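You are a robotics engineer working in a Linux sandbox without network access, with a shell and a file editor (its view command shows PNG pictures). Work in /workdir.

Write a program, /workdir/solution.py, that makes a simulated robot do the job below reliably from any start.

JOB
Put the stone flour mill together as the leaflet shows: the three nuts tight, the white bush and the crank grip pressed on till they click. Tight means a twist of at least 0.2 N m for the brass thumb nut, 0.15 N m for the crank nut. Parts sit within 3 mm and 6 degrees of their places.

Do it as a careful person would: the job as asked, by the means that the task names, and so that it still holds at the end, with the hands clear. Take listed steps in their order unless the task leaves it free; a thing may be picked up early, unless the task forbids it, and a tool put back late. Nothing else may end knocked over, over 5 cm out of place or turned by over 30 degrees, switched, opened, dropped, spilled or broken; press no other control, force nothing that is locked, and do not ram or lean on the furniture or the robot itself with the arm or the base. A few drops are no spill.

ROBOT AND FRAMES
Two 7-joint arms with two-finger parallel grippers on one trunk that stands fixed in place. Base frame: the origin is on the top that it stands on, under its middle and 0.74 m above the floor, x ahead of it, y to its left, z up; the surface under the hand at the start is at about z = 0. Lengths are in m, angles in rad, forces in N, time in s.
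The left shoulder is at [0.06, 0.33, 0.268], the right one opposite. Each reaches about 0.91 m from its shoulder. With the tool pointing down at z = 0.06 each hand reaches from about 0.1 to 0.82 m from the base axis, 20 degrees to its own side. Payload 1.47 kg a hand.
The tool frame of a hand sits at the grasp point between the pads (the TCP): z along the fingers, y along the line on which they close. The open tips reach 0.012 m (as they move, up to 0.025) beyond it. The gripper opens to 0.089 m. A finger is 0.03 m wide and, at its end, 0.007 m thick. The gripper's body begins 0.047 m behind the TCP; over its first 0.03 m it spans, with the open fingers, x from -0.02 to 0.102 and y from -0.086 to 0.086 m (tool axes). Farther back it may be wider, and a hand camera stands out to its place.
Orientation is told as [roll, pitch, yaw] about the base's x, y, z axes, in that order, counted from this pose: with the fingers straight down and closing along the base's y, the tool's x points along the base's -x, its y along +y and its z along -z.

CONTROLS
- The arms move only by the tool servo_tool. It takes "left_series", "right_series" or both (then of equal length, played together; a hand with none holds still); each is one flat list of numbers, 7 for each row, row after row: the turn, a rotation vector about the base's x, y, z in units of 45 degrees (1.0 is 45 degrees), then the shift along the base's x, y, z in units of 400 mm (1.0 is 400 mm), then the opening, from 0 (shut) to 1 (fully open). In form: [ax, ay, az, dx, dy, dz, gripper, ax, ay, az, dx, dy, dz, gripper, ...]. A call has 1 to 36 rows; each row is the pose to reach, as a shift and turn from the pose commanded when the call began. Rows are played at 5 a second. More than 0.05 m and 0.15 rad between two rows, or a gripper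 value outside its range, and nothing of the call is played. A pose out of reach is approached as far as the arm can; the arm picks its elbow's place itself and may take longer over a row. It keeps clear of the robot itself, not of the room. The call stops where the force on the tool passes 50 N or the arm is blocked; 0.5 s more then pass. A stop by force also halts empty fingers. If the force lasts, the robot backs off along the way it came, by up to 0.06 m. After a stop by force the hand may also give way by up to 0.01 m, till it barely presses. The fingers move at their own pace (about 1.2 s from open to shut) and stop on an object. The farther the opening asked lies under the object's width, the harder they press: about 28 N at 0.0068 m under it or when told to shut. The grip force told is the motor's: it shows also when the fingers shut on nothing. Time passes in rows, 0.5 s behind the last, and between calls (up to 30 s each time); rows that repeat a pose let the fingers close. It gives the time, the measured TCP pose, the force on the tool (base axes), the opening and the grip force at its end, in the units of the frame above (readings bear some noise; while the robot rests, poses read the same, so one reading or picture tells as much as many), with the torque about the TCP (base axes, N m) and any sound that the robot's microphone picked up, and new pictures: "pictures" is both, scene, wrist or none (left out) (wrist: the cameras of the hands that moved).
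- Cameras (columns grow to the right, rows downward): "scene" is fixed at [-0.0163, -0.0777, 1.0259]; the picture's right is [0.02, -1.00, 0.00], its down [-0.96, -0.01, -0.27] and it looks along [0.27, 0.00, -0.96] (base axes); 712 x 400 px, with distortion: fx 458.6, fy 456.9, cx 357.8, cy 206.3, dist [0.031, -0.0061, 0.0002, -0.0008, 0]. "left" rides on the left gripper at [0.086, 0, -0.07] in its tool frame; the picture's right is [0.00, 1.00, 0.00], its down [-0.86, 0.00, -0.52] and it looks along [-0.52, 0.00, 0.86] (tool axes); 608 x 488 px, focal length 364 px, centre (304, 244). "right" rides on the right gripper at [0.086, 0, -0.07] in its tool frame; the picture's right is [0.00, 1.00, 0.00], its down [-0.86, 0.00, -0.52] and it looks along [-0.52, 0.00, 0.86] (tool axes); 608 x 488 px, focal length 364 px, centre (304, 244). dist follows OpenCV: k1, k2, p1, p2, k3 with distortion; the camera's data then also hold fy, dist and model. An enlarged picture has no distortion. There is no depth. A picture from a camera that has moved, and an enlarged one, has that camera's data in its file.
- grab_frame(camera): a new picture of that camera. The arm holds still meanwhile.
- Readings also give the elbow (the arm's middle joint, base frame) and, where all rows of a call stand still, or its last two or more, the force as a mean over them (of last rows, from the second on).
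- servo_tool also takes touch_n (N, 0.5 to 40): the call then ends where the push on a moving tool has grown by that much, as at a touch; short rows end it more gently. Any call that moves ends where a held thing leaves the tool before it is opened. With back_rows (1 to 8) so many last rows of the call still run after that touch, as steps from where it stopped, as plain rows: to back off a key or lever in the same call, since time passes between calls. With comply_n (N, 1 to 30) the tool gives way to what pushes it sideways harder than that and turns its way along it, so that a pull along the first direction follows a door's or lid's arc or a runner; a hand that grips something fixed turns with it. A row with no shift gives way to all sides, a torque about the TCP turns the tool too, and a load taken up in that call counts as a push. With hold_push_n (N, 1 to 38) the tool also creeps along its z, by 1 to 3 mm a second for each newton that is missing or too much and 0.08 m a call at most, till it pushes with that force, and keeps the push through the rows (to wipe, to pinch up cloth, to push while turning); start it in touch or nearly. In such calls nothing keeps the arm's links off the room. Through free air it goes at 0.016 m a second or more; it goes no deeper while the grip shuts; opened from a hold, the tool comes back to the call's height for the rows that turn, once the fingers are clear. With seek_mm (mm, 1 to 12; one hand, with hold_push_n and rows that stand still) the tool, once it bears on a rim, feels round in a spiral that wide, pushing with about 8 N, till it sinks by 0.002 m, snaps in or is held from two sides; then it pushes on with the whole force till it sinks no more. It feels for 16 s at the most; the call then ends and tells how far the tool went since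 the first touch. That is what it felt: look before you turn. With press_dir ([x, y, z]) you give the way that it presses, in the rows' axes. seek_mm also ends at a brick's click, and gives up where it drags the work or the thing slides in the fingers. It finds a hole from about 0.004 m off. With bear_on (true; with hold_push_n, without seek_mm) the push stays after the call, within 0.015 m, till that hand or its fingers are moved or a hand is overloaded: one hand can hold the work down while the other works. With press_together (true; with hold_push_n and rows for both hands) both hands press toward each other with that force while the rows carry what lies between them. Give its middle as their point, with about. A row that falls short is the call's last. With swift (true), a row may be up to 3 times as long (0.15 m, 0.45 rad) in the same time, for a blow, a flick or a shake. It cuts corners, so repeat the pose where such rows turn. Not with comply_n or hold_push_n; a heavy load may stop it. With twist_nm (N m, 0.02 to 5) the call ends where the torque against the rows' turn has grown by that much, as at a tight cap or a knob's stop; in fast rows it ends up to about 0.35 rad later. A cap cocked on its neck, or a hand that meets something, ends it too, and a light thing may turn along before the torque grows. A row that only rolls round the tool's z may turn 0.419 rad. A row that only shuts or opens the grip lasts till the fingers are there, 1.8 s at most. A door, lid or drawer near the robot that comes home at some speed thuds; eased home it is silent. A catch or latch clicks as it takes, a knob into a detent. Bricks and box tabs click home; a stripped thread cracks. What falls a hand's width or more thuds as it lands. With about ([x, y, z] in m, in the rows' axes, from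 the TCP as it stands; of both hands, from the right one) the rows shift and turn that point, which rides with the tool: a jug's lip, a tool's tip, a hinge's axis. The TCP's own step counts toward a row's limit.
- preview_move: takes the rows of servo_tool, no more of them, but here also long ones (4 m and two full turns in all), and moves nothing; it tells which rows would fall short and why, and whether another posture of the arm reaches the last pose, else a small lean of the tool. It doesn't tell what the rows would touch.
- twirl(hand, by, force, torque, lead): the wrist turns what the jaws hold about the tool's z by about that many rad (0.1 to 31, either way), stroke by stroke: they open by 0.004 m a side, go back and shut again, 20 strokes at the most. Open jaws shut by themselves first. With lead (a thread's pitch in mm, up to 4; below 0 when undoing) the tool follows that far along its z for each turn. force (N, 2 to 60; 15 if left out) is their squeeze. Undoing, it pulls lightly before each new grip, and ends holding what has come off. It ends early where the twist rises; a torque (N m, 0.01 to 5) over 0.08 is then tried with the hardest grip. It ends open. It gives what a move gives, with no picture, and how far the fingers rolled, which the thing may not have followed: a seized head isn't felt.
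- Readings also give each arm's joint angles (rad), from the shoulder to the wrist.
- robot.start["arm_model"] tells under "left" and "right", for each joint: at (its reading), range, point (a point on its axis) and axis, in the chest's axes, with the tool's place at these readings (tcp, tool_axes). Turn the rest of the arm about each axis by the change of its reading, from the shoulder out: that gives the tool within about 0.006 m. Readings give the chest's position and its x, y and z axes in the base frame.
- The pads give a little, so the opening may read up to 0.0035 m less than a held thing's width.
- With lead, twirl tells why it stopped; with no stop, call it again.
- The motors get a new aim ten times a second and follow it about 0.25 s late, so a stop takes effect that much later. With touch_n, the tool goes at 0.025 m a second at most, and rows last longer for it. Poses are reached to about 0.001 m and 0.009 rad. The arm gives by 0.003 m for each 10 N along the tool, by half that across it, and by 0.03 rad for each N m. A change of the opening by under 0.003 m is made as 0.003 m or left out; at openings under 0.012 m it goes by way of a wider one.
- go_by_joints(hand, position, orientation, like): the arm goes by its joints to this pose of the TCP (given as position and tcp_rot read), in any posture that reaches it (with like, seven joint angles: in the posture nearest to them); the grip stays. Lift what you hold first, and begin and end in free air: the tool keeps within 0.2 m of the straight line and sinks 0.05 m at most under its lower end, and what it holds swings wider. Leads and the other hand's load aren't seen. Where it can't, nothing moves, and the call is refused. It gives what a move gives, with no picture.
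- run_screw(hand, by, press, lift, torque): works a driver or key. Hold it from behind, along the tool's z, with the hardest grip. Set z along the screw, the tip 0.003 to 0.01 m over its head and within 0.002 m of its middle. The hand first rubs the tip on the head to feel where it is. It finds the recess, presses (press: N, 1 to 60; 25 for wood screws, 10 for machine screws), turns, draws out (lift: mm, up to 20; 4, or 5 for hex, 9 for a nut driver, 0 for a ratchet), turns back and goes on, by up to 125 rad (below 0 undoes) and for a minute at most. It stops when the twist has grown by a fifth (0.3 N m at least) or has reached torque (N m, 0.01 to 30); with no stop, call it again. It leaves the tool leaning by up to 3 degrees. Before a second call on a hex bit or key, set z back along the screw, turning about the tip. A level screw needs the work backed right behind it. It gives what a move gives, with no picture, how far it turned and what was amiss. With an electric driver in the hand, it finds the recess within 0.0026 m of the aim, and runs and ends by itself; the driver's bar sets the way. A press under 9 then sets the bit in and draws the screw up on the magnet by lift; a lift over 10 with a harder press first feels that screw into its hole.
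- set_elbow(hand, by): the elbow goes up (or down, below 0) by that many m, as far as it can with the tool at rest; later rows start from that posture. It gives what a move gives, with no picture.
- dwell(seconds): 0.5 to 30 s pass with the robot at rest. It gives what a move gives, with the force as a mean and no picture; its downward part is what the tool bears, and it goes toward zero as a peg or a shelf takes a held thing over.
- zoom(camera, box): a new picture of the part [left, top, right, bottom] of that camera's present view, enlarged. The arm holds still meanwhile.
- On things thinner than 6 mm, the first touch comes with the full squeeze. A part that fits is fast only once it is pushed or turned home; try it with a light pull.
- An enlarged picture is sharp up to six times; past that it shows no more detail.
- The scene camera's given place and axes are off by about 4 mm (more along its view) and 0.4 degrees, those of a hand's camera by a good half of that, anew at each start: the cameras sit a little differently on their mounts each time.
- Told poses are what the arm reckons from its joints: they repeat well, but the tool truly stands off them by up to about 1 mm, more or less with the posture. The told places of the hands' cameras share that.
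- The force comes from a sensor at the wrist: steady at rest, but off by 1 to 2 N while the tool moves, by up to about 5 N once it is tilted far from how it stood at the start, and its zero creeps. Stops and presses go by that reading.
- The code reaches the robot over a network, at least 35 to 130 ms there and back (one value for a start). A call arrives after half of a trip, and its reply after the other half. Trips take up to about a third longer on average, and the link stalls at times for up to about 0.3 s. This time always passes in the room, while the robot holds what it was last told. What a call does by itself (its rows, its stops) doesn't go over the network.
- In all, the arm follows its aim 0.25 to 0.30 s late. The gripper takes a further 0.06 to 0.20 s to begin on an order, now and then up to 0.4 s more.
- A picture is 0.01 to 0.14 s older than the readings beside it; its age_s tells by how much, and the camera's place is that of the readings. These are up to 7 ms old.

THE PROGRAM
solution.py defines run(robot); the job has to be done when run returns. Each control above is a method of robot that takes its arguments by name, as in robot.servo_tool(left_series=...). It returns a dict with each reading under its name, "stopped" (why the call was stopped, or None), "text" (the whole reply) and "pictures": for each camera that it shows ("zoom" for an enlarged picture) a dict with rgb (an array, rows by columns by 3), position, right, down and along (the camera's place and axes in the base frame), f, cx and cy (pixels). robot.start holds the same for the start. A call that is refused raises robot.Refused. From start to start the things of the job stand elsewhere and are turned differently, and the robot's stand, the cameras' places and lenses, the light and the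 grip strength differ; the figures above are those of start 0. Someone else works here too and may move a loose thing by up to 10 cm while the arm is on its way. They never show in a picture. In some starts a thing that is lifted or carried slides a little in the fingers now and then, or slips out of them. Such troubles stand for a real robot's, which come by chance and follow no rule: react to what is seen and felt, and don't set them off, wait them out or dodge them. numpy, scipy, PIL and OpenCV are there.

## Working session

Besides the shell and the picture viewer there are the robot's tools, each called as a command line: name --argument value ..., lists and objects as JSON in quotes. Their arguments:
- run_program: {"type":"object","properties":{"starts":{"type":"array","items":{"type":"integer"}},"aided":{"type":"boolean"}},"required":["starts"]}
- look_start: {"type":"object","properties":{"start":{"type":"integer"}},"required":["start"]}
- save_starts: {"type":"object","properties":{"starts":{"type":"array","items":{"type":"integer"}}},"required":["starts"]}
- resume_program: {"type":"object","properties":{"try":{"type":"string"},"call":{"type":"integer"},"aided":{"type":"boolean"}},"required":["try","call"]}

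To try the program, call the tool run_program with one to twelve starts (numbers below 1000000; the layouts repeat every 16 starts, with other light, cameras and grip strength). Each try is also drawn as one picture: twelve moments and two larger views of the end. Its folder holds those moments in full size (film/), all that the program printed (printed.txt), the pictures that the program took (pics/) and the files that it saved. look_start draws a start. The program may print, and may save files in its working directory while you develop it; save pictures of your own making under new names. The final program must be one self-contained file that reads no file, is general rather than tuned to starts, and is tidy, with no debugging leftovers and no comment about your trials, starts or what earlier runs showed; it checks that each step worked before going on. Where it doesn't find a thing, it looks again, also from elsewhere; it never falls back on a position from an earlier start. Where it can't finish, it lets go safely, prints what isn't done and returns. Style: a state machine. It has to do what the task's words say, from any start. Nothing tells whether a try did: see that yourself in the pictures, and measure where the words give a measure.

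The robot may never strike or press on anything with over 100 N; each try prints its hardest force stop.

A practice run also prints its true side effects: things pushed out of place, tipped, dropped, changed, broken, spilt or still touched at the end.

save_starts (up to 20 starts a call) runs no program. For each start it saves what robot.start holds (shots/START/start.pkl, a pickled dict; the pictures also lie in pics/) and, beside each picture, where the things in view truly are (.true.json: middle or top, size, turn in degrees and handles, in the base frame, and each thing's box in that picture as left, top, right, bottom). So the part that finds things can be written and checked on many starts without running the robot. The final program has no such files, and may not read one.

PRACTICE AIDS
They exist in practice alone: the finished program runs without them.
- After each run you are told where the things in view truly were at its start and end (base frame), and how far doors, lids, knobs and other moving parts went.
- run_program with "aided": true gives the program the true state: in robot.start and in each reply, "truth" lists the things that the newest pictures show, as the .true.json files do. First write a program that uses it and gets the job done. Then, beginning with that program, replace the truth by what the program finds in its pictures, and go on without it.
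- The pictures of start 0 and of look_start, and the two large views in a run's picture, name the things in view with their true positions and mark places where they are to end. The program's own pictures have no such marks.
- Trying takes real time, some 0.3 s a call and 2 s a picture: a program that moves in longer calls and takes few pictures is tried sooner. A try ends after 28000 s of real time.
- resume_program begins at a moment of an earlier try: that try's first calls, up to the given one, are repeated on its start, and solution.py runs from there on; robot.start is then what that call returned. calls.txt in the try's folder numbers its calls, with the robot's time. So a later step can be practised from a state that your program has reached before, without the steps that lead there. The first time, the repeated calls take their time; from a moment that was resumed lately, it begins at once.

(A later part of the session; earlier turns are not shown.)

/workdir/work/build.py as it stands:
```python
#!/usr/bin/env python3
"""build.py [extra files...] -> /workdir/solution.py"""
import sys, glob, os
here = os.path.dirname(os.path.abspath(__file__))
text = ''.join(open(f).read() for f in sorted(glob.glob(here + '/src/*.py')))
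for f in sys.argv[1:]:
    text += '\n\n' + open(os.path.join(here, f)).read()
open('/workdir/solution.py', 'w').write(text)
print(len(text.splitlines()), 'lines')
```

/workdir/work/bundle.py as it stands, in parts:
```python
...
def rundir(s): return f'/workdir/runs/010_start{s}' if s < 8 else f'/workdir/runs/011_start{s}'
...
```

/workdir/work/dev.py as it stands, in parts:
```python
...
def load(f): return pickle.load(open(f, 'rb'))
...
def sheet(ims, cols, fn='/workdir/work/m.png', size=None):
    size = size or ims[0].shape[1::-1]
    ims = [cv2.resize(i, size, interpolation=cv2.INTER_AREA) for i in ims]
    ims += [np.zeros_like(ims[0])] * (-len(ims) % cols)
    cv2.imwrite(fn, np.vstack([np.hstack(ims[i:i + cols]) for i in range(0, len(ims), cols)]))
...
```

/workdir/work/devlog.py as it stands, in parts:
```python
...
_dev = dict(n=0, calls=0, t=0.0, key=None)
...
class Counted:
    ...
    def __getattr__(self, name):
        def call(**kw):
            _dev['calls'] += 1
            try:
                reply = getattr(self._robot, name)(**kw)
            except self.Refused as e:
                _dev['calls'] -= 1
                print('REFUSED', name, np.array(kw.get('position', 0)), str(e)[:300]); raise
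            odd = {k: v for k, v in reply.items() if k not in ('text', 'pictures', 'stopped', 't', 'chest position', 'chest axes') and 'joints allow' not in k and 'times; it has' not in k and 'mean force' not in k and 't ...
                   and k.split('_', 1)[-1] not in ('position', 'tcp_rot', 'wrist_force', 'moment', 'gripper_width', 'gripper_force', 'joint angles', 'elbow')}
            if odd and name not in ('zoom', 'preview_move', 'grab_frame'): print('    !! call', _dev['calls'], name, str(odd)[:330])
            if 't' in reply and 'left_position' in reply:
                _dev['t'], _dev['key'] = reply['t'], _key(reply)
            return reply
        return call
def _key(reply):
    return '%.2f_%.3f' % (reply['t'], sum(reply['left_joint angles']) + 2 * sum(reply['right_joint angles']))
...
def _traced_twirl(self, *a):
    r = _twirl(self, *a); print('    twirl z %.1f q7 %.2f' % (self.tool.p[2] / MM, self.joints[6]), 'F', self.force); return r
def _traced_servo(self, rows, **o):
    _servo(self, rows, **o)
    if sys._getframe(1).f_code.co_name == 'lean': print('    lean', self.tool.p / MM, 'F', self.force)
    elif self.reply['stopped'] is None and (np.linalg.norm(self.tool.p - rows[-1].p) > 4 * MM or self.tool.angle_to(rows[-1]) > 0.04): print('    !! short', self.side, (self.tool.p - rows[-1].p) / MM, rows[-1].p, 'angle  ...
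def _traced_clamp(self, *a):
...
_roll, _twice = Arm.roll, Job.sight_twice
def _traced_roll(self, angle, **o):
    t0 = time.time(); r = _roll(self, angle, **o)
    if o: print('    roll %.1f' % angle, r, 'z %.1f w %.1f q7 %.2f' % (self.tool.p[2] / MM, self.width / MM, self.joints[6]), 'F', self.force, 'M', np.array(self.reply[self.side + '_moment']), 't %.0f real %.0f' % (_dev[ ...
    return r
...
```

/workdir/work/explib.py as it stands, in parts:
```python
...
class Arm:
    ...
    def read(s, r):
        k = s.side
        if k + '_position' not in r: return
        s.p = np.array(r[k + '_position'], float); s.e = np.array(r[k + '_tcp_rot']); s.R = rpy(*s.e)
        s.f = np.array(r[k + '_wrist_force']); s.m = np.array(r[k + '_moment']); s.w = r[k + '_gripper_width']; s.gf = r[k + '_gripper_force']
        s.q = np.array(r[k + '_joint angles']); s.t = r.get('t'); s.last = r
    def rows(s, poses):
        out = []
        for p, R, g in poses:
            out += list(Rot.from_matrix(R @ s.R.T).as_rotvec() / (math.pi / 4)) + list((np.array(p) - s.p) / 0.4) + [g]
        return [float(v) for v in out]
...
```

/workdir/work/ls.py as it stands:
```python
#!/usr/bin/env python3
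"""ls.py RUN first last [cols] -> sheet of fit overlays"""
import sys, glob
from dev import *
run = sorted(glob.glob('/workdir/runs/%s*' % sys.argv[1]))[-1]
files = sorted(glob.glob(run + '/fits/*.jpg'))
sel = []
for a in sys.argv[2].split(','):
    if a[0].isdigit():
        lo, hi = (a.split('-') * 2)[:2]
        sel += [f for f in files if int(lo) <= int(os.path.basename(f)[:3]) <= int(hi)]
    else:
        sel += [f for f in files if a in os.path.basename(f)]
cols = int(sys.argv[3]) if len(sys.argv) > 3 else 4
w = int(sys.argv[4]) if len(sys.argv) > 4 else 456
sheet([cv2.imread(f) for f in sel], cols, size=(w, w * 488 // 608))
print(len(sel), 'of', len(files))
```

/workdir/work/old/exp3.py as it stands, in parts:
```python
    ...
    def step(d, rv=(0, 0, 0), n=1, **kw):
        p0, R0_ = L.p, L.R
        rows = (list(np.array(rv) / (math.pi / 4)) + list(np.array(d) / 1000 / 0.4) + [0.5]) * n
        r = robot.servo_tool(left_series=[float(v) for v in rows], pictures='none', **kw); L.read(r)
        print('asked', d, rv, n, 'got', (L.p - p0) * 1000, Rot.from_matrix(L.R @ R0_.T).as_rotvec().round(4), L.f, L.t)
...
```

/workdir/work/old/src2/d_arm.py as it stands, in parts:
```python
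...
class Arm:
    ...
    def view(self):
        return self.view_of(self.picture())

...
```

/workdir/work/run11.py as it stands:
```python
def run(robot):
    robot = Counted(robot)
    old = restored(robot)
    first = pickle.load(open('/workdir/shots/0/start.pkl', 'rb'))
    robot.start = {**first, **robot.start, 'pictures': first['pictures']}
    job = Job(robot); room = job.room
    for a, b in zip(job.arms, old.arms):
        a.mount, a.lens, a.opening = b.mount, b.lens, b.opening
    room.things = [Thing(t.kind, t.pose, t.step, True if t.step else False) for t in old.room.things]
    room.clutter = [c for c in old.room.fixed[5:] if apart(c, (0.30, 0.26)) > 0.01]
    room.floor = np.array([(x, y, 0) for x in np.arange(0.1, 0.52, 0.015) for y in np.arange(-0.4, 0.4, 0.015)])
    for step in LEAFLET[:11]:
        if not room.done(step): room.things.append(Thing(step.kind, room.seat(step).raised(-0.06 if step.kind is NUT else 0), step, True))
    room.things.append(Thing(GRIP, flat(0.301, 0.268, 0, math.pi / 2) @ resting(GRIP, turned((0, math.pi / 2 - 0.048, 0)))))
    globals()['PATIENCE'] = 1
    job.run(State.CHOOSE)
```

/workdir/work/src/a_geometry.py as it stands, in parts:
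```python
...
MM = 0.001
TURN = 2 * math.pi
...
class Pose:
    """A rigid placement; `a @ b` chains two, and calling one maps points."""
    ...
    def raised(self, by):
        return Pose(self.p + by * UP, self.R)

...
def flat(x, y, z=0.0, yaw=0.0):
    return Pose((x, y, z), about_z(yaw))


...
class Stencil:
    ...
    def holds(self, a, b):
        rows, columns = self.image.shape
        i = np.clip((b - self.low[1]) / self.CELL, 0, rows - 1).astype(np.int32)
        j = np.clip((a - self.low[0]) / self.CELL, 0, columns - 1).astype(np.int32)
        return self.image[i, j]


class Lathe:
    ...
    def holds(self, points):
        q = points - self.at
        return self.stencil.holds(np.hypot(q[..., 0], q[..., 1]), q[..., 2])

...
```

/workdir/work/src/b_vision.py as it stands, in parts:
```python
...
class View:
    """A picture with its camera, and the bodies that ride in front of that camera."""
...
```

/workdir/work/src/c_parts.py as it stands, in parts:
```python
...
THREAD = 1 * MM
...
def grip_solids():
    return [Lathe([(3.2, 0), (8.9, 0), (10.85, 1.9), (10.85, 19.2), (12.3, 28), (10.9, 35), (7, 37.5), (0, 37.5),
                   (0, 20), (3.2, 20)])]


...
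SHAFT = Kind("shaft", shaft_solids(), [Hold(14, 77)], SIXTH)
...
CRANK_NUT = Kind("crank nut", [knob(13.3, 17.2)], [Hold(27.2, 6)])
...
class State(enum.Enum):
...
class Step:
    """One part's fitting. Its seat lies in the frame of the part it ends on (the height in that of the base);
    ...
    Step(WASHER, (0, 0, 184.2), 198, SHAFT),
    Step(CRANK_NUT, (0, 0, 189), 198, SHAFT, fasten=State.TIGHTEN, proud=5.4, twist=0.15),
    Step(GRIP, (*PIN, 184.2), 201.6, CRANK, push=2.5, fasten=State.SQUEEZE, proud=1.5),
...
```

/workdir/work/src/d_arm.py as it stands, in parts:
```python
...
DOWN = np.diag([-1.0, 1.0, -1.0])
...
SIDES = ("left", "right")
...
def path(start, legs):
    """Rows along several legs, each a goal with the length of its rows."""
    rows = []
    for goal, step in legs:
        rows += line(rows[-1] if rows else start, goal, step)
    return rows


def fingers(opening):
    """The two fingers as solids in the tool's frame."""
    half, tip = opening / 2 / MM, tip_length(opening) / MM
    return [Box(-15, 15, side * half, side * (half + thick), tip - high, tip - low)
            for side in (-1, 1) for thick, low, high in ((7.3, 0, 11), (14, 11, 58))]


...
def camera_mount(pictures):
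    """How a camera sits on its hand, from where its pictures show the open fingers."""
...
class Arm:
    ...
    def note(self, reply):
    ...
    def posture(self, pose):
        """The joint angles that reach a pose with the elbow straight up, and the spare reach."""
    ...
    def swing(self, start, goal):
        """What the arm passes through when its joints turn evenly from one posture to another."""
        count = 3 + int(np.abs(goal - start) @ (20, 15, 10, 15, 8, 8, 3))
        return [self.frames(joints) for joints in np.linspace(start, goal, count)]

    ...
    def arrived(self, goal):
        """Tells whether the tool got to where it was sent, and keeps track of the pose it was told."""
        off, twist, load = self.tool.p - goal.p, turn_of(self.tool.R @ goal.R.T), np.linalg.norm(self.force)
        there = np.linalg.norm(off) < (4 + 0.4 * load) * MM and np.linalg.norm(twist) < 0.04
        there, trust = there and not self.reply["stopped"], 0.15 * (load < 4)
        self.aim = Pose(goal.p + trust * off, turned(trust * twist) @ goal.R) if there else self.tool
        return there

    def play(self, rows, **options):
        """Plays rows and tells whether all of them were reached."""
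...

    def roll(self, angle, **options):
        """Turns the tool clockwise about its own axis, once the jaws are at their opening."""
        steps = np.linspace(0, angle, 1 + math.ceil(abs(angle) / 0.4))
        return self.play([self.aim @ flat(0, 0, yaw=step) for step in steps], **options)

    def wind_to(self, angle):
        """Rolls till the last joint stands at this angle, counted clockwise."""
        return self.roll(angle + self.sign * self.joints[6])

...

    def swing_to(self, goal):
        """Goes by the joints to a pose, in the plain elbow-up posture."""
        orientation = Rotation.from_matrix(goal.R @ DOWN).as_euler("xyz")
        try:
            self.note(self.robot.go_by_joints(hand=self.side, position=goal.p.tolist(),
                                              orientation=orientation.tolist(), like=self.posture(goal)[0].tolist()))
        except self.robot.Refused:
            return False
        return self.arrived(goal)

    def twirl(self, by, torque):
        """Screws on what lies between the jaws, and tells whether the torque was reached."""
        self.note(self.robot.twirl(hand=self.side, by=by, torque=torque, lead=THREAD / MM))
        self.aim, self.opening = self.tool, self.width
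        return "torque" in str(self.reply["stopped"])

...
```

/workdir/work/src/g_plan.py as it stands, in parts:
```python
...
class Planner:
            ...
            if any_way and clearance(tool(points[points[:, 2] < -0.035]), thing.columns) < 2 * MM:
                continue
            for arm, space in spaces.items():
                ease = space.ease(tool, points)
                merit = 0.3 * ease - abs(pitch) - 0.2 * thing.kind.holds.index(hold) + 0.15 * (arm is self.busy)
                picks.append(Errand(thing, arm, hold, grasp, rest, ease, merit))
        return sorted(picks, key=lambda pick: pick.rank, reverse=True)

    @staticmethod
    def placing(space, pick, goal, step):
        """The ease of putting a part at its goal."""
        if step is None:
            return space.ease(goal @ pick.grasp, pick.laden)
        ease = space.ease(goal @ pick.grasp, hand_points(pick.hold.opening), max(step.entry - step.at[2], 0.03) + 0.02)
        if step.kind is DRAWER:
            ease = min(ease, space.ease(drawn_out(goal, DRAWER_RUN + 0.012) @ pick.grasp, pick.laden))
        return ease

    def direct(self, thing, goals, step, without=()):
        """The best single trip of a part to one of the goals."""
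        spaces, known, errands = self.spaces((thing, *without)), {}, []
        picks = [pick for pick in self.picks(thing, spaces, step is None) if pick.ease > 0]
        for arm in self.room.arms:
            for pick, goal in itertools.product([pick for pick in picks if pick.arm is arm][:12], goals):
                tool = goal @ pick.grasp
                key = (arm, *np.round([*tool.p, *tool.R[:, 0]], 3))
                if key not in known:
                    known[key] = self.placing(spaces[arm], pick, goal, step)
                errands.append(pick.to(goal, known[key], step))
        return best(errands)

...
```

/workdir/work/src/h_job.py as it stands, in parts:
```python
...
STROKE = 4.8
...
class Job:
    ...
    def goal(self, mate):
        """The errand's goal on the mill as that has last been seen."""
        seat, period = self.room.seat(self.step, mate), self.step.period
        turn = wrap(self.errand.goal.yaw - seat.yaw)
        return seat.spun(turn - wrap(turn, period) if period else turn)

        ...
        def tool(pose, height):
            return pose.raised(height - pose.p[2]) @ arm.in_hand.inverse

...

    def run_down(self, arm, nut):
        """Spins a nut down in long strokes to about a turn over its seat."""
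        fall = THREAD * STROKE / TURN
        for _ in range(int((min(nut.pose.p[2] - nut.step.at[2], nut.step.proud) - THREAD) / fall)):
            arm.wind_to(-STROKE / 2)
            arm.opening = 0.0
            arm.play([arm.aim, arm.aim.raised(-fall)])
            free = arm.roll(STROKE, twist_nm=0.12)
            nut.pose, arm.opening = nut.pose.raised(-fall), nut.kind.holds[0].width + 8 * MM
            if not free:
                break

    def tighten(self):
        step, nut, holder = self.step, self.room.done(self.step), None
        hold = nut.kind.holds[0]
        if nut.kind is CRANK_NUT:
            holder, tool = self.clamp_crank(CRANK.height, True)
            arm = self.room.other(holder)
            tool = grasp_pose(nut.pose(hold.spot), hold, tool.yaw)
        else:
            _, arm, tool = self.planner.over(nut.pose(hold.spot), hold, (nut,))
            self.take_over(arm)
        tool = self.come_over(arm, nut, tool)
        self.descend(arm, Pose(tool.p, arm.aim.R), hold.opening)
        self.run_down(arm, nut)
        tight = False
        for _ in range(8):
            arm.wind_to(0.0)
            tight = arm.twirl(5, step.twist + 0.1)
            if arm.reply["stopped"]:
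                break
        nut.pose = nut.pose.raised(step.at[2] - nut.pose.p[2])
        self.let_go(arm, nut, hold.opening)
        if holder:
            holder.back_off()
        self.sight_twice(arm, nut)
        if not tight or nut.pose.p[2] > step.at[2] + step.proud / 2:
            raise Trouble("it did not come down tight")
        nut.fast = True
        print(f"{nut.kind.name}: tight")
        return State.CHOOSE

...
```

View /workdir/work/m.png

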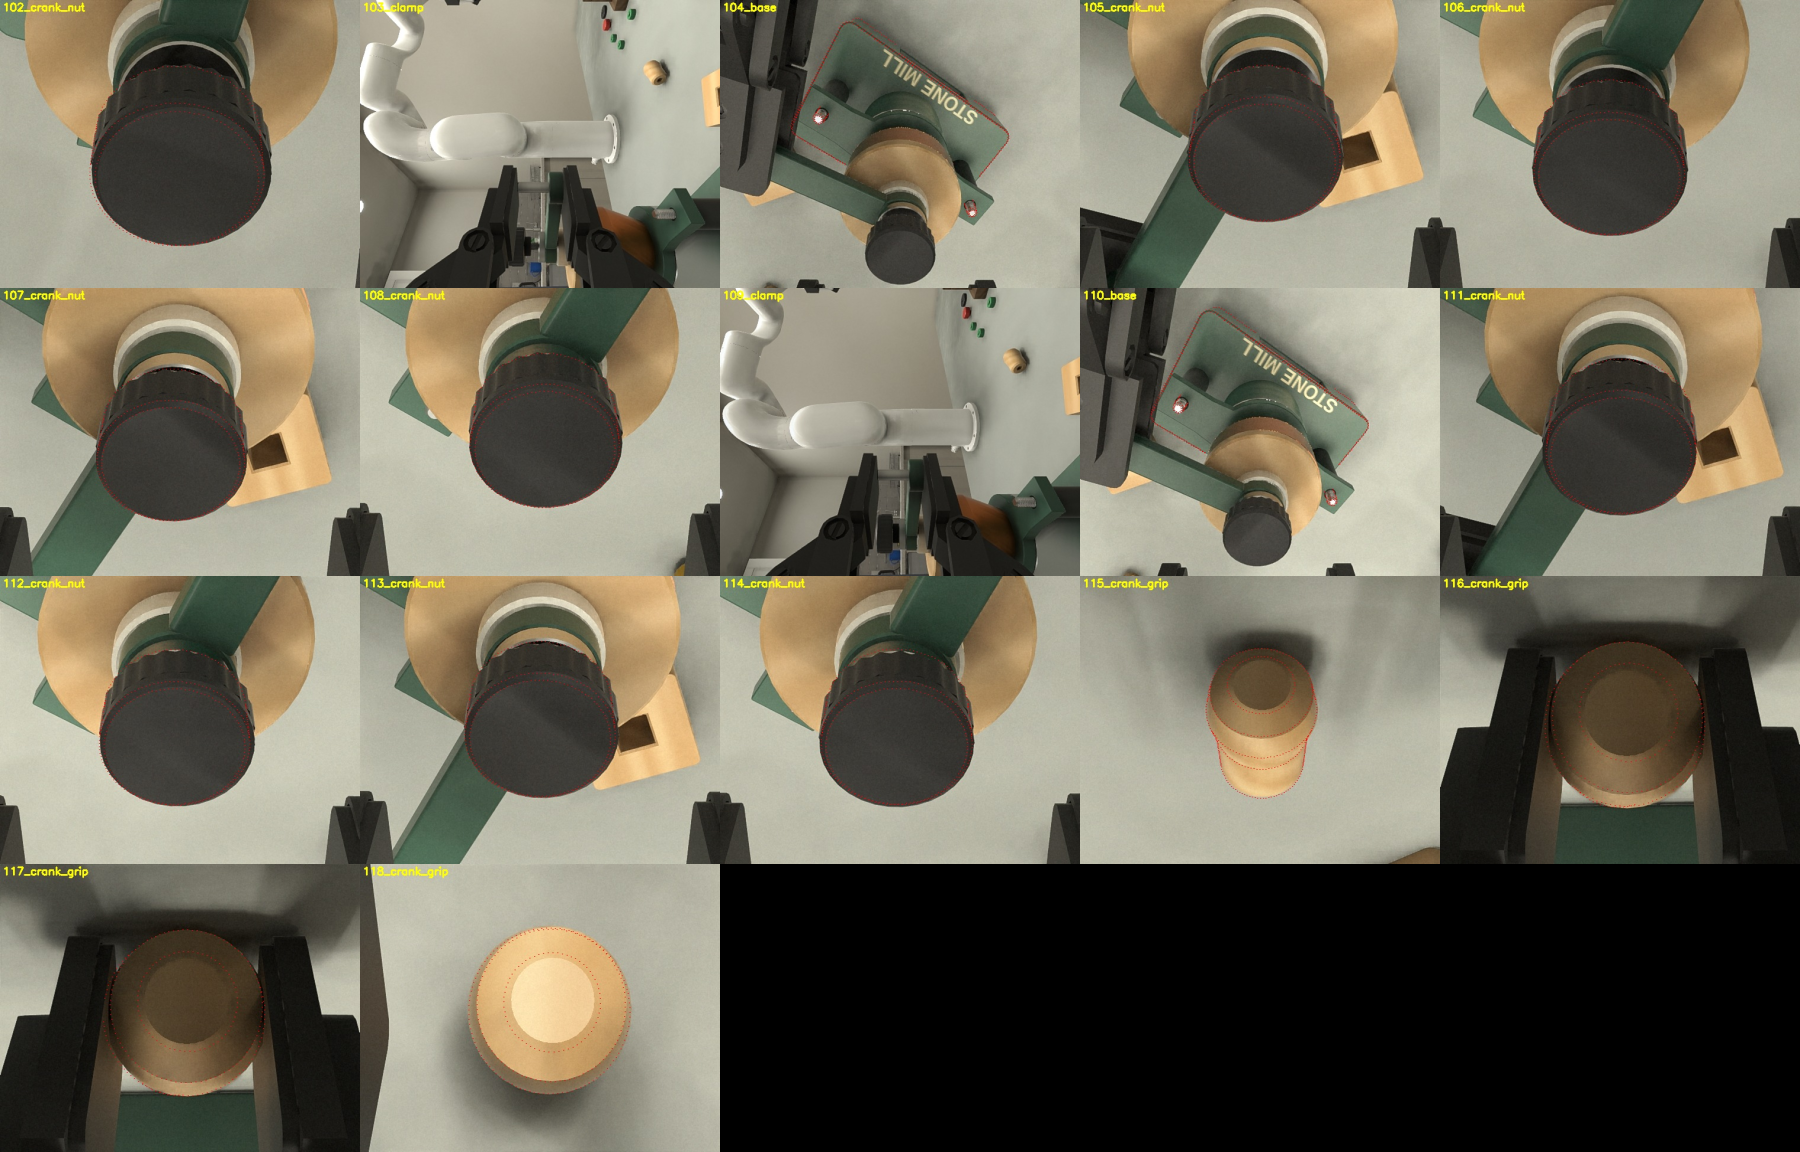

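```bash
cd /workdir/runs/024_start0; ls; sed -n '388,396p;416,418p' calls.txt | cut -c1-400; grep -h -i "twirl" /workdir/runs/0{15,16,17,18,19,21,22,23}_start0/printed.txt | cut -c1-260 | head -30
```

```text
calls.txt
film
film.png
fits
pics
printed.txt
solution.py
states
388 561.0 s servo_tool
389 580.3 s twirl
390 582.1 s servo_tool
391 601.7 s twirl
392 603.5 s servo_tool
393 632.0 s twirl
394 633.6 s servo_tool
395 636.0 s servo_tool
396 637.0 s servo_tool
416 666.0 s servo_tool
417 678.4 s twirl
418 680.0 s servo_tool
   twirl t 365.6 at [ 54.36  -0.76 111.42] q7 2.70 F [ 0.4 -0.3 -0.1] M [0.04 0.06 0.  ] w 38.4 ['fingers rolled: 18.675', 'strokes: 7']
   twirl t 428.0 at [ 54.61  -0.11 108.12] q7 2.72 F [ 0.4 -0.1 -0.3] M [0.02 0.06 0.  ] w 38.4 ['fingers rolled: 15.708', 'strokes: 6']
   twirl t 462.6 at [ 54.12  -0.76 106.9 ] q7 0.20 F [ 0.2 -0.5 -0.1] M [0.07 0.02 0.01] w 38.8 ['fingers rolled: 3.56', 'strokes: 4', 'stopped: the twist at the wrist rose to the torque asked for']
    !! call 357 twirl {'fingers rolled': 2.496, 'strokes': 3}
   twirl t 508.6 at [  1.41   1.24 194.11] q7 -0.71 F [-0.2 -0.3  0.2] M [ 0.04 -0.04  0.  ] w 41.6 ['fingers rolled: 2.496', 'strokes: 3']
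    !! call 359 twirl {'fingers rolled': 2.496, 'strokes': 3}
   twirl t 526.1 at [  1.6    1.04 194.32] q7 -1.10 F [-0.3 -0.2  0.2] M [ 0.04 -0.04  0.  ] w 41.6 ['fingers rolled: 2.496', 'strokes: 3']
    !! call 361 twirl {'fingers rolled': 2.496, 'strokes': 3}
   twirl t 543.5 at [  1.27   0.86 194.23] q7 -1.48 F [-0.3 -0.3  0.4] M [ 0.05 -0.04  0.  ] w 41.6 ['fingers rolled: 2.496', 'strokes: 3']
REFUSED twirl 0 the controller broke the call off; the robot may have moved
REFUSED twirl 0 the controller broke the call off; the robot may have moved
    !! call 402 twirl {'fingers rolled': 10.455, 'strokes': 6}
    twirl z 223.1 q7 -1.28 F [-0.2 -0.1  0. ]
    !! call 420 twirl {'fingers rolled': 0.017, 'strokes': 2}
    twirl z 222.6 q7 0.17 F [-0.1 -0.5 -0.5]
```

```bash
cd /workdir/work; cat > ed.py <<'EOF'
def sub(fn, old, new):
    s = open(fn).read()
    assert s.count(old) == 1, (fn, old, s.count(old))
    open(fn, 'w').write(s.replace(old, new))
def between(fn, a, b, new):
    s = open(fn).read()
    i = s.index(a); j = s.index(b, i) if b else len(s)
    open(fn, 'w').write(s[:i] + new + s[j:])
A, B, C, D, E, F, G, H = ('/workdir/work/src/%s.py' % n for n in 'a_geometry b_vision c_parts d_arm e_room f_find g_plan h_job'.split())
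EOF
python3 - <<'EOF'
from ed import *
between(D, '    def roll(self', '    def wind_to', '''    def roll(self, angle, step=0.4, **options):
        """Turns the tool clockwise about its own axis, once the jaws are at their opening."""
        angles = np.linspace(0, angle, 1 + math.ceil(abs(angle) / step))
        return self.play([self.aim @ flat(0, 0, yaw=part) for part in angles], **options)

''')
between(D, '    def swing_to(self', '    def twirl', '''    def swing_to(self, goal):
        """Goes by the joints to a pose, in the plain elbow-up posture, or else along the same way in rows."""
        orientation, joints = Rotation.from_matrix(goal.R @ DOWN).as_euler("xyz"), self.posture(goal)[0]
        try:
            self.note(self.robot.go_by_joints(hand=self.side, position=goal.p.tolist(),
                                              orientation=orientation.tolist(), like=joints.tolist()))
        except self.robot.Refused:
            stops = [tool for tool, _ in self.swing(self.joints, joints)[1:-1]] + [goal]
            return self.play(path(self.aim, [(stop, 0.04) for stop in stops]))
        return self.arrived(goal)

''')
between(H, '    def run_down(', '    def tighten', '''    @staticmethod
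    def run_down(arm, nut):
        """Spins a nut down in long strokes, slowly on its last turn, till it resists."""
        fall = THREAD * STROKE / TURN
        for _ in range(12):
            nut.pose, arm.opening = nut.pose.raised(-fall), nut.kind.holds[0].width + 8 * MM
            arm.wind_to(-STROKE / 2)
            arm.opening = 0.0
            arm.play([arm.aim, arm.aim.raised(-fall)])
            if not arm.roll(STROKE, 0.4 if nut.pose.p[2] > nut.step.at[2] + THREAD else 0.18, twist_nm=0.12):
                break
        arm.opening = nut.kind.holds[0].width + 8 * MM
        arm.wind_to(0.0)

''')
sub(H, '''        tight = False
        for _ in range(8):
            arm.wind_to(0.0)
            tight = arm.twirl(5, step.twist + 0.1)
            if arm.reply["stopped"]:
                break
''', '''        tight = any(arm.twirl(2, step.twist + 0.1) for _ in range(4))
''')
sub(C, '(10.9, 35), (7, 37.5)', '(10.8, 35), (6.1, 37.5)')
sub(C, 'Step(CRANK_NUT, (0, 0, 189), 198, SHAFT, fasten=State.TIGHTEN, proud=5.4', 'Step(CRANK_NUT, (0, 0, 188.6), 198, SHAFT, fasten=State.TIGHTEN, proud=5.8')
sub('devlog.py', "print('    twirl z %.1f q7 %.2f' % (self.tool.p[2] / MM, self.joints[6]), 'F', self.force)", "print('    twirl z %.1f q7 %.2f' % (self.tool.p[2] / MM, self.joints[6]), 'F', self.force, self.reply['stopped'])")
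sub('devlog.py', "def _traced_roll(self, angle, **o):\n    t0 = time.time(); r = _roll(self, angle, **o)", "def _traced_roll(self, angle, *a, **o):\n    t0 = time.time(); r = _roll(self, angle, *a, **o)")
sub('devlog.py', "time.time() - t0), flush=True)", "time.time() - t0), self.reply['stopped'], flush=True)")
sub('devlog.py', "elif self.reply['stopped'] is None and (np.linalg.norm(self.tool.p - rows[-1].p) > 4 * MM", "elif self.reply['stopped'] is None and (np.linalg.norm(self.tool.p - rows[-1].p) > 6 * MM")
sub('devlog.py', "print('REFUSED', name, np.array(kw.get('position', 0)), str(e)[:300])", "print('REFUSED', name, {k: np.array(v) for k, v in kw.items() if 'series' not in k}, _dev.get(kw.get('hand')), str(e)[:300])")
sub('devlog.py', "                _dev['t'], _dev['key'] = reply['t'], _key(reply)", "                _dev['t'], _dev['key'] = reply['t'], _key(reply)\n                for s in SIDES: _dev[s] = np.array(reply[s + '_joint angles'])")
sub('run11.py', "['PATIENCE'] = 1", "['PATIENCE'] = 3")
EOF
python3 build.py devlog.py run11.py
```

```text
1956 lines
```

resume_program --try "020_start0" --call 339

```text
start 0: the program ran to its end; ended at 732 s after 135 calls; force stops 0; side effects: none; picture: runs/025_start0/film.png
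truly, at the start (base frame, m): mill base middle [0.313, 0.021, 0.06], turned 7.0 degrees; flour drawer middle [0.187, -0.286, 0.017], turned -141.0 degrees; cork pad middle [0.133, 0.039, 0.004], turned 16.0 degrees; bed stone middle [0.173, 0.271, 0.008], turned -176.0 degrees; stone spring middle [0.182, 0.167, 0.008], turned 134.0 degrees; runner stone middle [0.103, 0.164, 0.01], turned -118.0 degrees; stone casing middle [0.588, 0.067, 0.026], turned -161.0 degrees; mill pillar middle [0.32, -0.136, 0.027], turned 153.0 degrees; mill pillar middle [0.317, -0.077, 0.027], turned 51.0 degrees; mill bridge middle [0.481, 0.043, 0.004], turned 79.0 degrees; grain hopper middle [0.375, -0.322, 0.028], turned -171.0 degrees; hopper lid middle [0.319, -0.222, 0.007], turned 124.0 degrees; drive shaft middle [0.377, 0.125, 0.062], turned -120.0 degrees; mill crank middle [0.413, -0.182, 0.013], turned -87.0 degrees; crank washer middle [0.453, 0.235, 0.003], turned -80.0 degrees; brass thumb nut middle [0.075, -0.087, 0.009], turned 62.0 degrees
truly, at the end (base frame, m): mill base middle [0.313, 0.021, 0.06], turned 7.0 degrees; flour drawer middle [0.187, -0.286, 0.017], turned -141.0 degrees; stone casing middle [0.313, 0.021, 0.073], turned -173.0 degrees; mill pillar middle [0.259, 0.015, 0.074], turned 172.0 degrees; mill pillar middle [0.366, 0.027, 0.074], turned 36.0 degrees; mill bridge middle [0.313, 0.021, 0.104], turned 7.0 degrees; grain hopper middle [0.313, 0.021, 0.13], turned -113.0 degrees; hopper lid middle [0.313, 0.021, 0.159], turned 158.0 degrees; mill crank middle [0.349, 0.025, 0.188], turned 7.0 degrees; crank washer middle [0.314, 0.021, 0.186], turned -115.0 degrees; brass thumb nut middle [0.075, -0.087, 0.009], turned 62.0 degrees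; brass thumb nut middle [0.206, -0.181, 0.009], turned -85.0 degrees; shaft bush middle [0.314, 0.021, 0.167], turned -109.0 degrees; crank nut middle [0.315, 0.021, 0.197], turned 41.0 degrees; crank grip middle [0.386, 0.029, 0.202], turned 40.0 degrees; warmer pane middle [0.3, -0.72, 0.054], turned -90.0 degrees
: array([0.08, 0.92, 1.12]), 'like': array([ 0.18,  0.59,  0.  ,  1.83,  0.87,  1.31, -2.39])} [-0.2  -0.37 -0.02  2.93  0.77  0.9   0.75] it found no way there; nothing moved
    fit 112 crank grip   d [-0.1   0.03  0.12] turn [-0.1  0.2  0. ] share 0.90 n 231
    fit 113 crank grip   d [-1.03 -0.44  0.  ] turn [0. 0. 0.] share 0.87 n 254
[call 423 t 656] 
CHOOSE  [call 423 t 656]
  errand crank grip left from [488.97  64.56  18.75] to SEAT ease 1.15 w 24.6 lean 0.00 q7 0.8 0.9
LOCATE  [call 423 t 656]
    fit 114 crank grip   d [0.1  0.14 0.  ] turn [-0. -0. -0.] share 0.61 n 363
GRASP  [call 427 t 662]
    fit 115 crank grip   d [0.54 0.19 0.  ] turn [-0. -0.  0.] share 0.58 n 367
    fit 116 crank grip   d [ 0.53 -0.02 -0.55] turn [ 0.  -0.4 -0. ] share 0.64 n 369
    width 24.8 F [-0.3 -0.3  0.4] grip 28.2 off [ 0.51  0.11 -0.6 ]
ALIGN  [call 431 t 668]
    fit 117 crank grip   d [ 0.04 -0.02 -0.07] turn [ 0. -0.  0.] share 0.63 n 370
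    fit 118 base         d [-0.31  0.72 -0.  ] turn [ 0.   0.  -0.1] share 0.91 n 340
    fit 119 crank        d [1.57 1.42 0.  ] turn [-0.   0.   2.9] share 0.70 n 233
INSERT  [call 437 t 674]
    at [ 74.46   3.26 186.4 ] seat [ 72.    0.  184.2] F [-0.5  0.   0.2]
CHECK  [call 438 t 680]
    fit 120 crank grip   d [ 2.14 -0.42 -0.  ] turn [-0.  0.  0.] share 0.62 n 363
crank grip: in place
[call 440 t 682] 
CHOOSE  [call 440 t 682]
SQUEEZE  [call 440 t 682]
    !! call 447 servo_tool {'heard': 'snap'}
    clamp left w 46.0 F [-2.1 -0.3 -1.3] grip 28.4 joints [ 0.2   0.66 -0.01  1.75  1.02  2.   -0.97]
crank grip: clicked home
[call 449 t 700] 
CHOOSE  [call 449 t 700]
FINISH  [call 449 t 700]
    fit 122 base         d [-0.68 -0.39 -0.  ] turn [-0.   0.   0.1] share 0.93 n 357
    fit 123 crank nut    d [-0.98 -0.05  0.  ] turn [-0.  0. -0.] share 0.37 n 379
    fit 124 crank nut    d [-0.72 -0.21  0.  ] turn [ 0.  0. -0.] share 0.55 n 379
    twice [-0.85 -0.13 -0.24] z 187.0
    fit 125 crank        d [-0.65  0.02 -0.  ] turn [-0.  -0.   0.1] share 0.88 n 156
[call 464 t 722] 
CHOOSE  [call 464 t 722]
FINISH  [call 464 t 722]
    fit 126 base         d [-0.33  0.18 -0.  ] turn [-0.  0.  0.] share 0.93 n 363
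    fit 127 crank nut    d [ 1.34 -1.41  0.  ] turn [ 0. -0. -0.] share 0.61 n 379
    fit 128 crank nut    d [ 0.89 -0.43  0.  ] turn [ 0.  0. -0.] share 0.56 n 379
    twice [ 1.11 -0.91  0.74] z 187.7
    fit 129 crank        d [ 0.79 -0.52 -0.  ] turn [-0.  -0.   0.1] share 0.95 n 155
LEAVE  [call 471 t 727]
```

```bash
cd /workdir/runs/025_start0; sed -n '26,62p' printed.txt | cut -c1-260; cd /workdir/work; python3 ls.py 025 112-129 6 300
```

```text
CHOOSE  [call 357 t 492]
TIGHTEN  [call 357 t 492]
    clamp right w 26.0 F [-1.3  0.   0.2] grip 28.5 joints [ 0.2   0.41  0.06  2.22  1.46  1.6  -1.06]
    fit 104 base         d [-0.25 -0.35 -0.  ] turn [ 0.  -0.  -0.1] share 0.88 n 397
    fit 105 crank nut    d [-1.07  0.46 -0.  ] turn [-0. -0.  0.] share 0.64 n 379
    fit 106 crank nut    d [-1.49  0.47  0.  ] turn [-0.  0.  0.] share 0.63 n 378
    twice [-1.27  0.46  0.25] z 194.6
    roll 4.8 True z 224.6 w 28.1 q7 -2.31 F [ 0.  -0.1  0.5] M [ 0.02 -0.02  0.02] t 526 real 25 None
    roll 4.8 True z 224.2 w 28.1 q7 -2.40 F [0.8 0.2 0.3] M [ 0.12 -0.04  0.02] t 534 real 23 None
    roll 4.8 True z 222.9 w 27.6 q7 -2.39 F [-0.4 -0.2  0.2] M [ 0.06 -0.07  0.02] t 542 real 23 None
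    roll 4.8 True z 222.7 w 27.6 q7 -2.41 F [0.6 0.  0.6] M [ 0.02 -0.03  0.01] t 550 real 24 None
    roll 4.8 True z 221.5 w 27.2 q7 -2.40 F [ 0.1 -0.5  0.4] M [ 0.06 -0.02  0.02] t 559 real 26 None
    roll 4.8 True z 220.9 w 27.6 q7 -2.40 F [-0.1  0.6  0.6] M [ 0.14 -0.08  0.01] t 567 real 24 None
    roll 4.8 True z 220.0 w 27.6 q7 -2.39 F [ 0.4 -0.3  0.4] M [ 0.02 -0.06  0.02] t 578 real 68 None
    !! call 396 servo_tool {'stopped in row 28 (left hand)': 'the torque grew by the amount asked; the commanded pose is now the measured one'}
    roll 4.8 False z 219.2 w 28.1 q7 -2.38 F [-0.3 -0.5  0.4] M [ 0.04 -0.06 -0.11] t 591 real 58 stopped in row 28 (left hand): the torque grew by the amount asked; the commanded pose is now the measured one
    !! call 398 twirl {'fingers rolled': 0.82, 'strokes': 2}
    twirl z 217.8 q7 -0.23 F [-0.3 -0.1  0.2] the twist at the wrist rose to the torque asked for
    fit 107 crank nut    d [ 2.07 -0.44  0.  ] turn [ 0. -0.  0.] share 0.76 n 379
    fit 108 crank nut    d [3.3  0.83 0.  ] turn [ 0. -0.  0.] share 0.48 n 378
    twice [ 2.69  0.21 -1.35] z 187.2
crank nut: tight
[call 404 t 618] 
CHOOSE  [call 404 t 618]
  errand crank grip left from [301.   268.    11.84] to [490.  65.   0.] ease 0.50 w 24.6 lean 0.60 q7 0.5 -2.5
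LOCATE  [call 404 t 618]
    fit 109 crank grip   d [ 0.29 -0.17  0.  ] turn [ 0.  -0.  -0.4] share 0.66 n 362
GRASP  [call 411 t 630]
    fit 110 crank grip   d [0.15 0.48 0.  ] turn [ 0.  -0.  -3.1] share 0.68 n 241
    fit 111 crank grip   d [ 0.69  0.   -0.77] turn [-0.   0.5  0. ] share 0.76 n 238
    width 24.8 F [-0.3 -0.6 -0.3] grip 27.7 off [ 0.83 -1.53  1.26]
SET_DOWN  [call 415 t 636]
REFUSED go_by_joints {'hand': array('left', dtype='<U4'), 'position': array([0.5 , 0.08, 0.08]), 'orientation': array([0.08, 0.92, 1.12]), 'like': array([ 0.18,  0.59,  0.  ,  1.83,  0.87,  1.31, -2.39])} [-0.2  -0.37 -0.02  2.93  0.77  0.9   0.75] it found no
    fit 112 crank grip   d [-0.1   0.03  0.12] turn [-0.1  0.2  0. ] share 0.90 n 231
    fit 113 crank grip   d [-1.03 -0.44  0.  ] turn [0. 0. 0.] share 0.87 n 254
[call 423 t 656] 
CHOOSE  [call 423 t 656]
18 of 35
```

View /workdir/work/m.png

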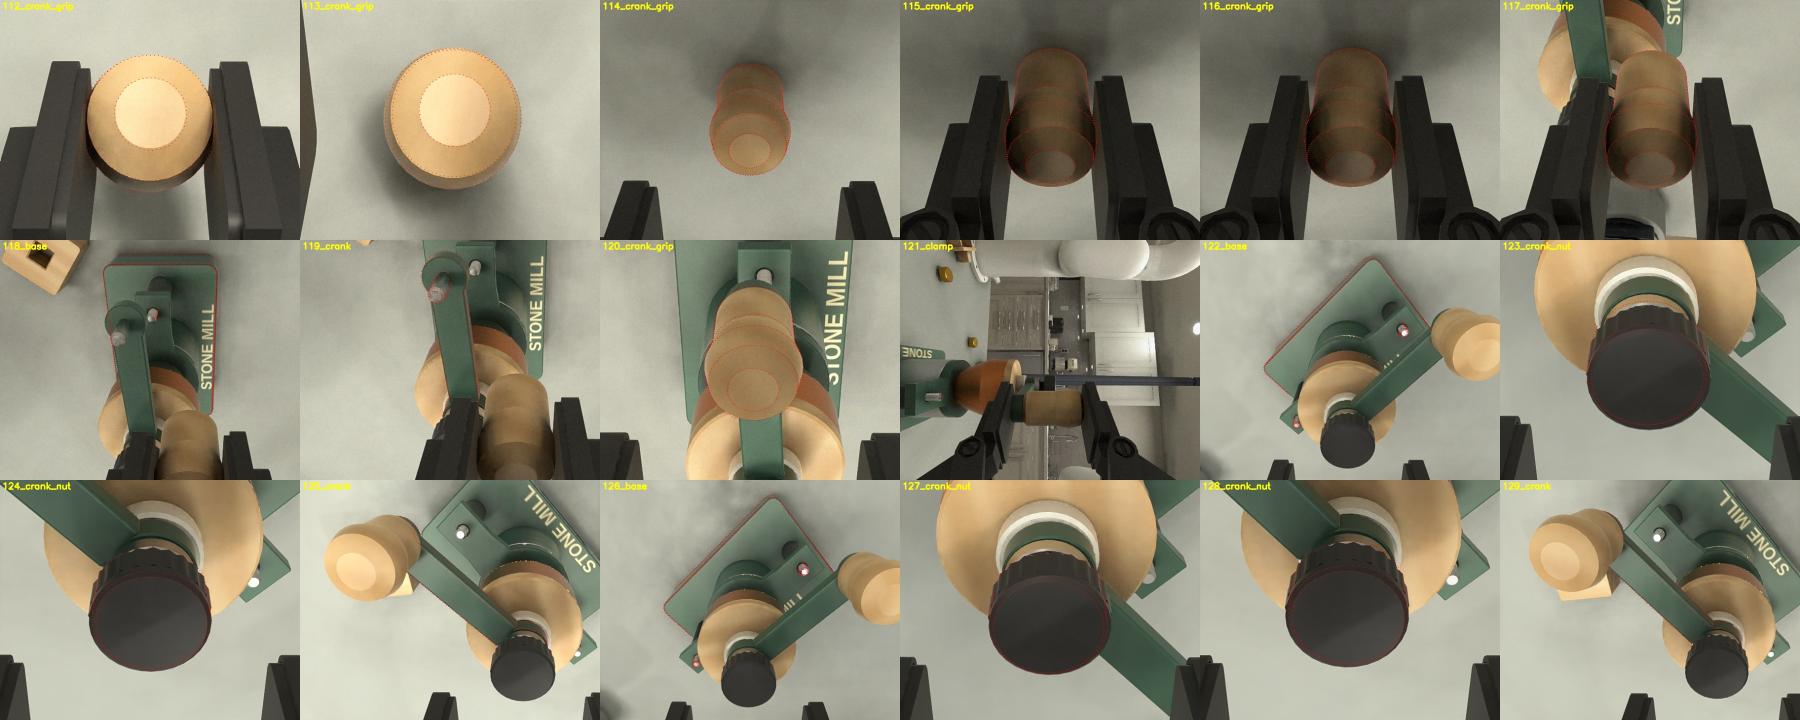

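```bash
cd /workdir/work
python3 - <<'EOF'
from dev import *
from bundle import rundir
pics = load(rundir(7) + '/survey.pkl')
print([(p['side'], p['rgb'].shape) for p in pics])
sheet([p['rgb'][:, :, ::-1].copy() for p in pics], 5, size=(380, 305))
EOF
```

```text
[('left', (488, 608, 3)), ('right', (488, 608, 3)), ('scene', (400, 712, 3)), ('left', (488, 608, 3)), ('right', (488, 608, 3)), ('left', (488, 608, 3)), ('right', (488, 608, 3)), ('left', (488, 608, 3)), ('right', (488, 608, 3)), ('left', (488, 608, 3)), ('right', (488, 608, 3)), ('left', (488, 608, 3)), ('right', (488, 608, 3))]
```

View /workdir/work/m.png

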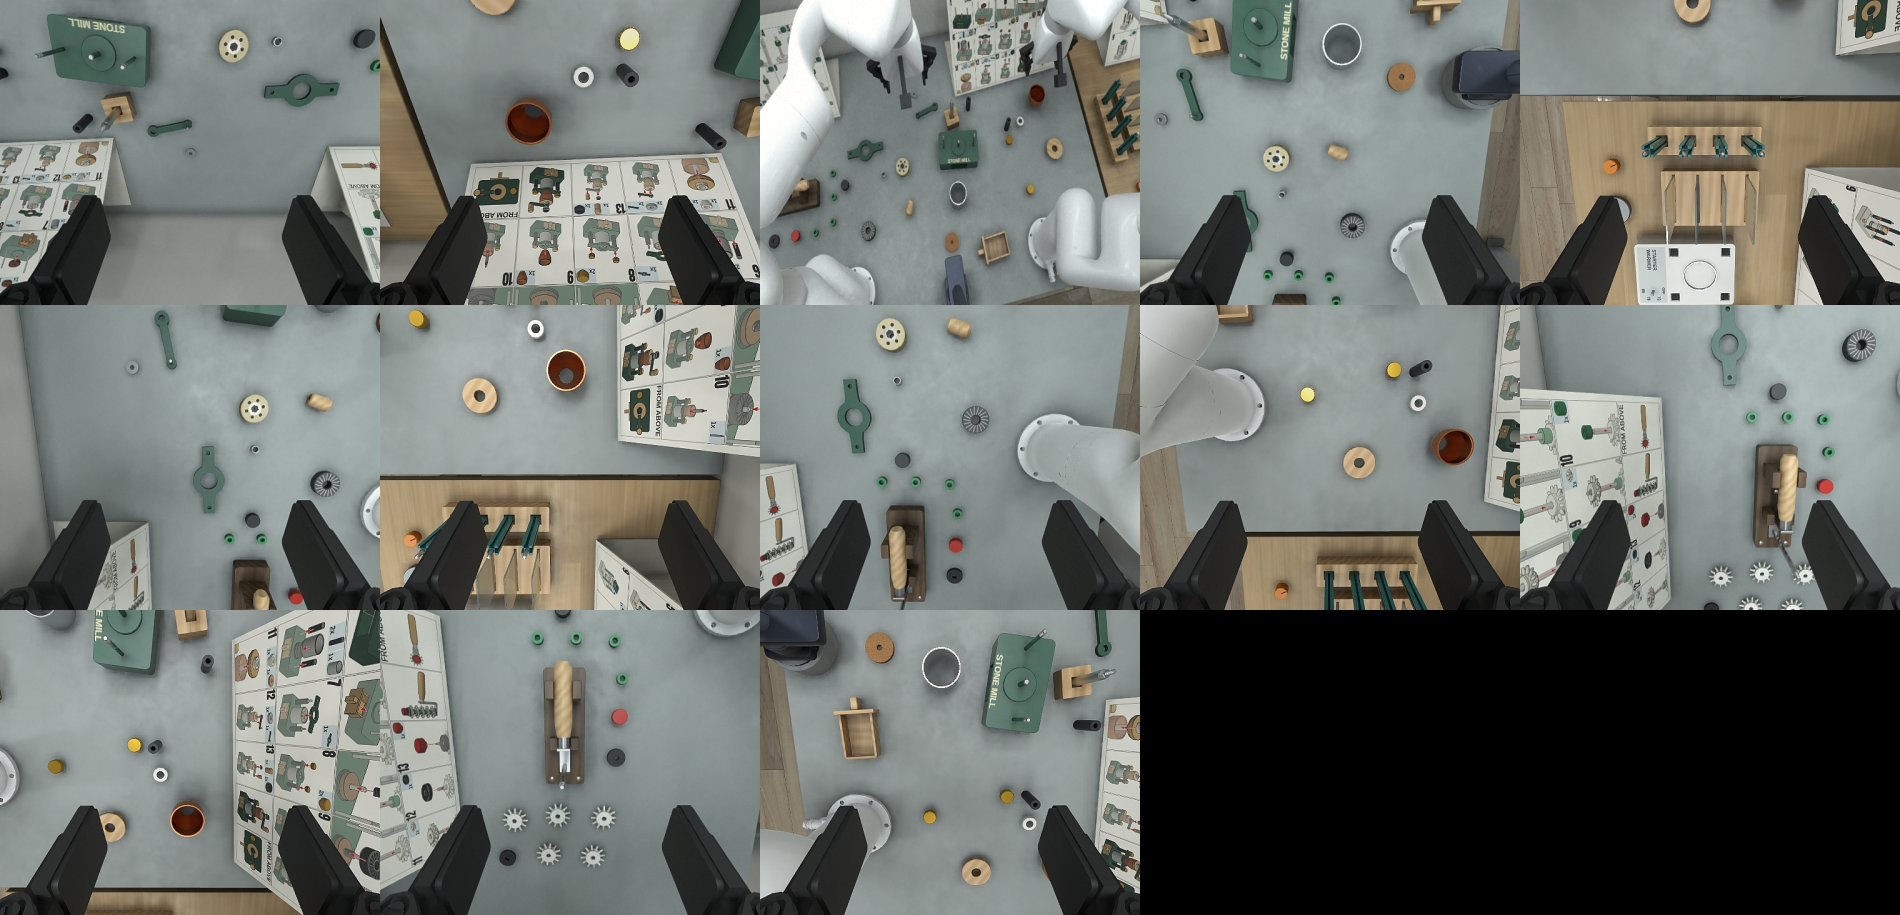

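```bash
cd /workdir/work; cat > sv.py <<'EOF'
from dev import *
from bundle import rundir
def mounts(s):
    fn = f'/workdir/work/cache/mounts{s}.pkl'
    if not os.path.exists(fn):
        os.makedirs('/workdir/work/cache', exist_ok=True)
        pics = load(rundir(s) + '/survey.pkl')
        m = {side: camera_mount([p for p in pics if p['side'] == side]) for side in SIDES}
        pickle.dump({k: (v.p, v.R) for k, v in m.items()}, open(fn, 'wb'))
    return {k: Pose(*v) for k, v in load(fn).items()}
def survey_views(s):
    m = mounts(s)
    return [View(p, Pose(*p['tool']) @ m[p['side']], [(fingers(p['w']), Pose(*p['tool']))]) for p in load(rundir(s) + '/survey.pkl') if p['side'] != 'scene']
def truths(s):
    out = []
    for f in glob.glob(f'/workdir/shots/{s}/pics/*.true.json'):
        for t in json.load(open(f))['things']:
            if not any(t['name'] == o['name'] and t['centre'] == o['centre'] for o in out): out.append(t)
    return out
EOF
cat > t1.py <<'EOF'
from sv import *
import sys
from scipy import ndimage
def table_mask(view):
    tone = cv2.GaussianBlur(np.log(view.rgb.astype(np.float32) + 20), (0, 0), 0.9)
    light, hue = tone.mean(2), tone - tone.mean(2, keepdims=True)
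    slope = np.hypot(*(cv2.Sobel(light, -1, *d, scale=1 / 8) for d in ((1, 0), (0, 1))))
    return tone, light, hue, slope
ims = []
for s in map(int, sys.argv[1].split(',')):
    for i in map(int, sys.argv[2].split(',')):
        v = survey_views(s)[i]
        tone, light, hue, slope = table_mask(v)
        calm = (slope < 0.02) & (light > 4.2) & (np.abs(hue).max(2) < 0.12)
        grey = np.median(tone[calm], 0)
        print(s, i, np.exp(grey) - 20, np.percentile(slope[calm], [25, 50, 75, 90]) * 1000)
        dh = np.linalg.norm(hue - (grey - grey.mean()), axis=2)
        ims += [v.rgb[:, :, ::-1].copy(), np.dstack([np.clip(slope / 0.03 * 255, 0, 255)] * 3).astype(np.uint8), np.dstack([np.clip(dh / 0.1 * 255, 0, 255)] * 3).astype(np.uint8)]
sheet(ims, 3)
EOF
python3 t1.py 7,3 4; for s in $(seq 0 15); do python3 -c "
from sv import *
mounts($s)"; done; python3 t1.py 0,1,2,3,4,5,6,7,8,9,10,11,12,13,14,15 2,11;  python3 t1.py 7,3 4
```

```text
7 4 [139.327 148.523 146.923] [1.846 3.074 5.276 9.618]
3 4 [148.409 149.862 147.688] [2.046 3.382 5.622 9.909]
0 2 [139.313 139.012 125.775] [ 3.425  5.479  8.213 11.727]
0 11 [158.826 159.6   146.37 ] [ 1.84   3.398  6.309 10.9  ]
1 2 [156.855 157.916 150.745] [ 1.796  3.236  6.158 10.712]
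1 11 [151.859 151.612 141.845] [ 2.572  4.273  6.922 10.986]
2 2 [123.543 127.321 122.448] [ 1.706  3.056  5.928 10.629]
2 11 [119.996 123.642 119.198] [ 3.63   5.825  8.772 12.479]
3 2 [151.624 153.833 152.175] [ 2.164  3.671  6.396 11.131]
3 11 [157.07  157.924 156.502] [ 2.434  4.206  7.296 12.002]
4 2 [135.75  146.118 140.908] [ 2.738  4.497  7.252 11.508]
4 11 [149.872 159.455 157.311] [ 2.614  4.434  7.436 11.914]
5 2 [141.735 146.111 139.669] [ 2.504  4.091  6.471 10.407]
5 11 [166.009 169.12  159.971] [ 2.01   3.549  6.302 10.962]
6 2 [131.069 140.068 130.571] [1.569 2.694 4.913 9.434]
6 11 [146.705 145.239 129.824] [ 2.381  3.91   6.387 10.61 ]
7 2 [144.373 155.421 154.035] [ 1.888  3.248  6.054 11.157]
7 11 [140.979 148.457 146.353] [ 1.852  3.364  6.466 11.392]
8 2 [138.627 144.549 139.828] [ 1.907  3.468  6.805 11.765]
8 11 [123.404 128.619 120.877] [ 1.908  3.257  5.747 10.204]
9 2 [123.259 125.778 121.198] [ 4.151  6.63   9.934 13.762]
9 11 [149.355 150.639 144.941] [ 2.116  3.523  5.957 10.466]
10 2 [157.679 157.737 143.455] [ 2.576  4.223  6.831 11.118]
10 11 [151.537 158.013 150.127] [ 2.576  4.39   7.386 11.754]
11 2 [154.154 152.224 139.387] [ 1.766  3.116  6.064 11.146]
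11 11 [125.335 128.617 119.058] [ 3.518  5.694  8.748 12.683]
12 2 [144.78  143.098 130.581] [1.765 2.986 5.317 9.778]
12 11 [132.853 130.781 117.332] [ 1.925  3.331  6.025 10.98 ]
13 2 [125.716 134.024 132.63 ] [ 1.82   3.274  6.371 11.248]
13 11 [157.603 146.246 134.359] [ 2.52   4.256  7.068 11.201]
14 2 [149.156 148.865 140.033] [ 1.778  3.045  5.43  10.234]
14 11 [146.805 150.993 141.583] [ 2.1    3.634  6.441 11.076]
15 2 [178.389 178.531 176.754] [ 2.18   3.729  6.543 11.02 ]
15 11 [159.461 160.03  152.772] [ 2.063  3.605  6.391 10.872]
7 4 [139.327 148.523 146.923] [1.846 3.074 5.276 9.618]
3 4 [148.409 149.862 147.688] [2.046 3.382 5.622 9.909]
```

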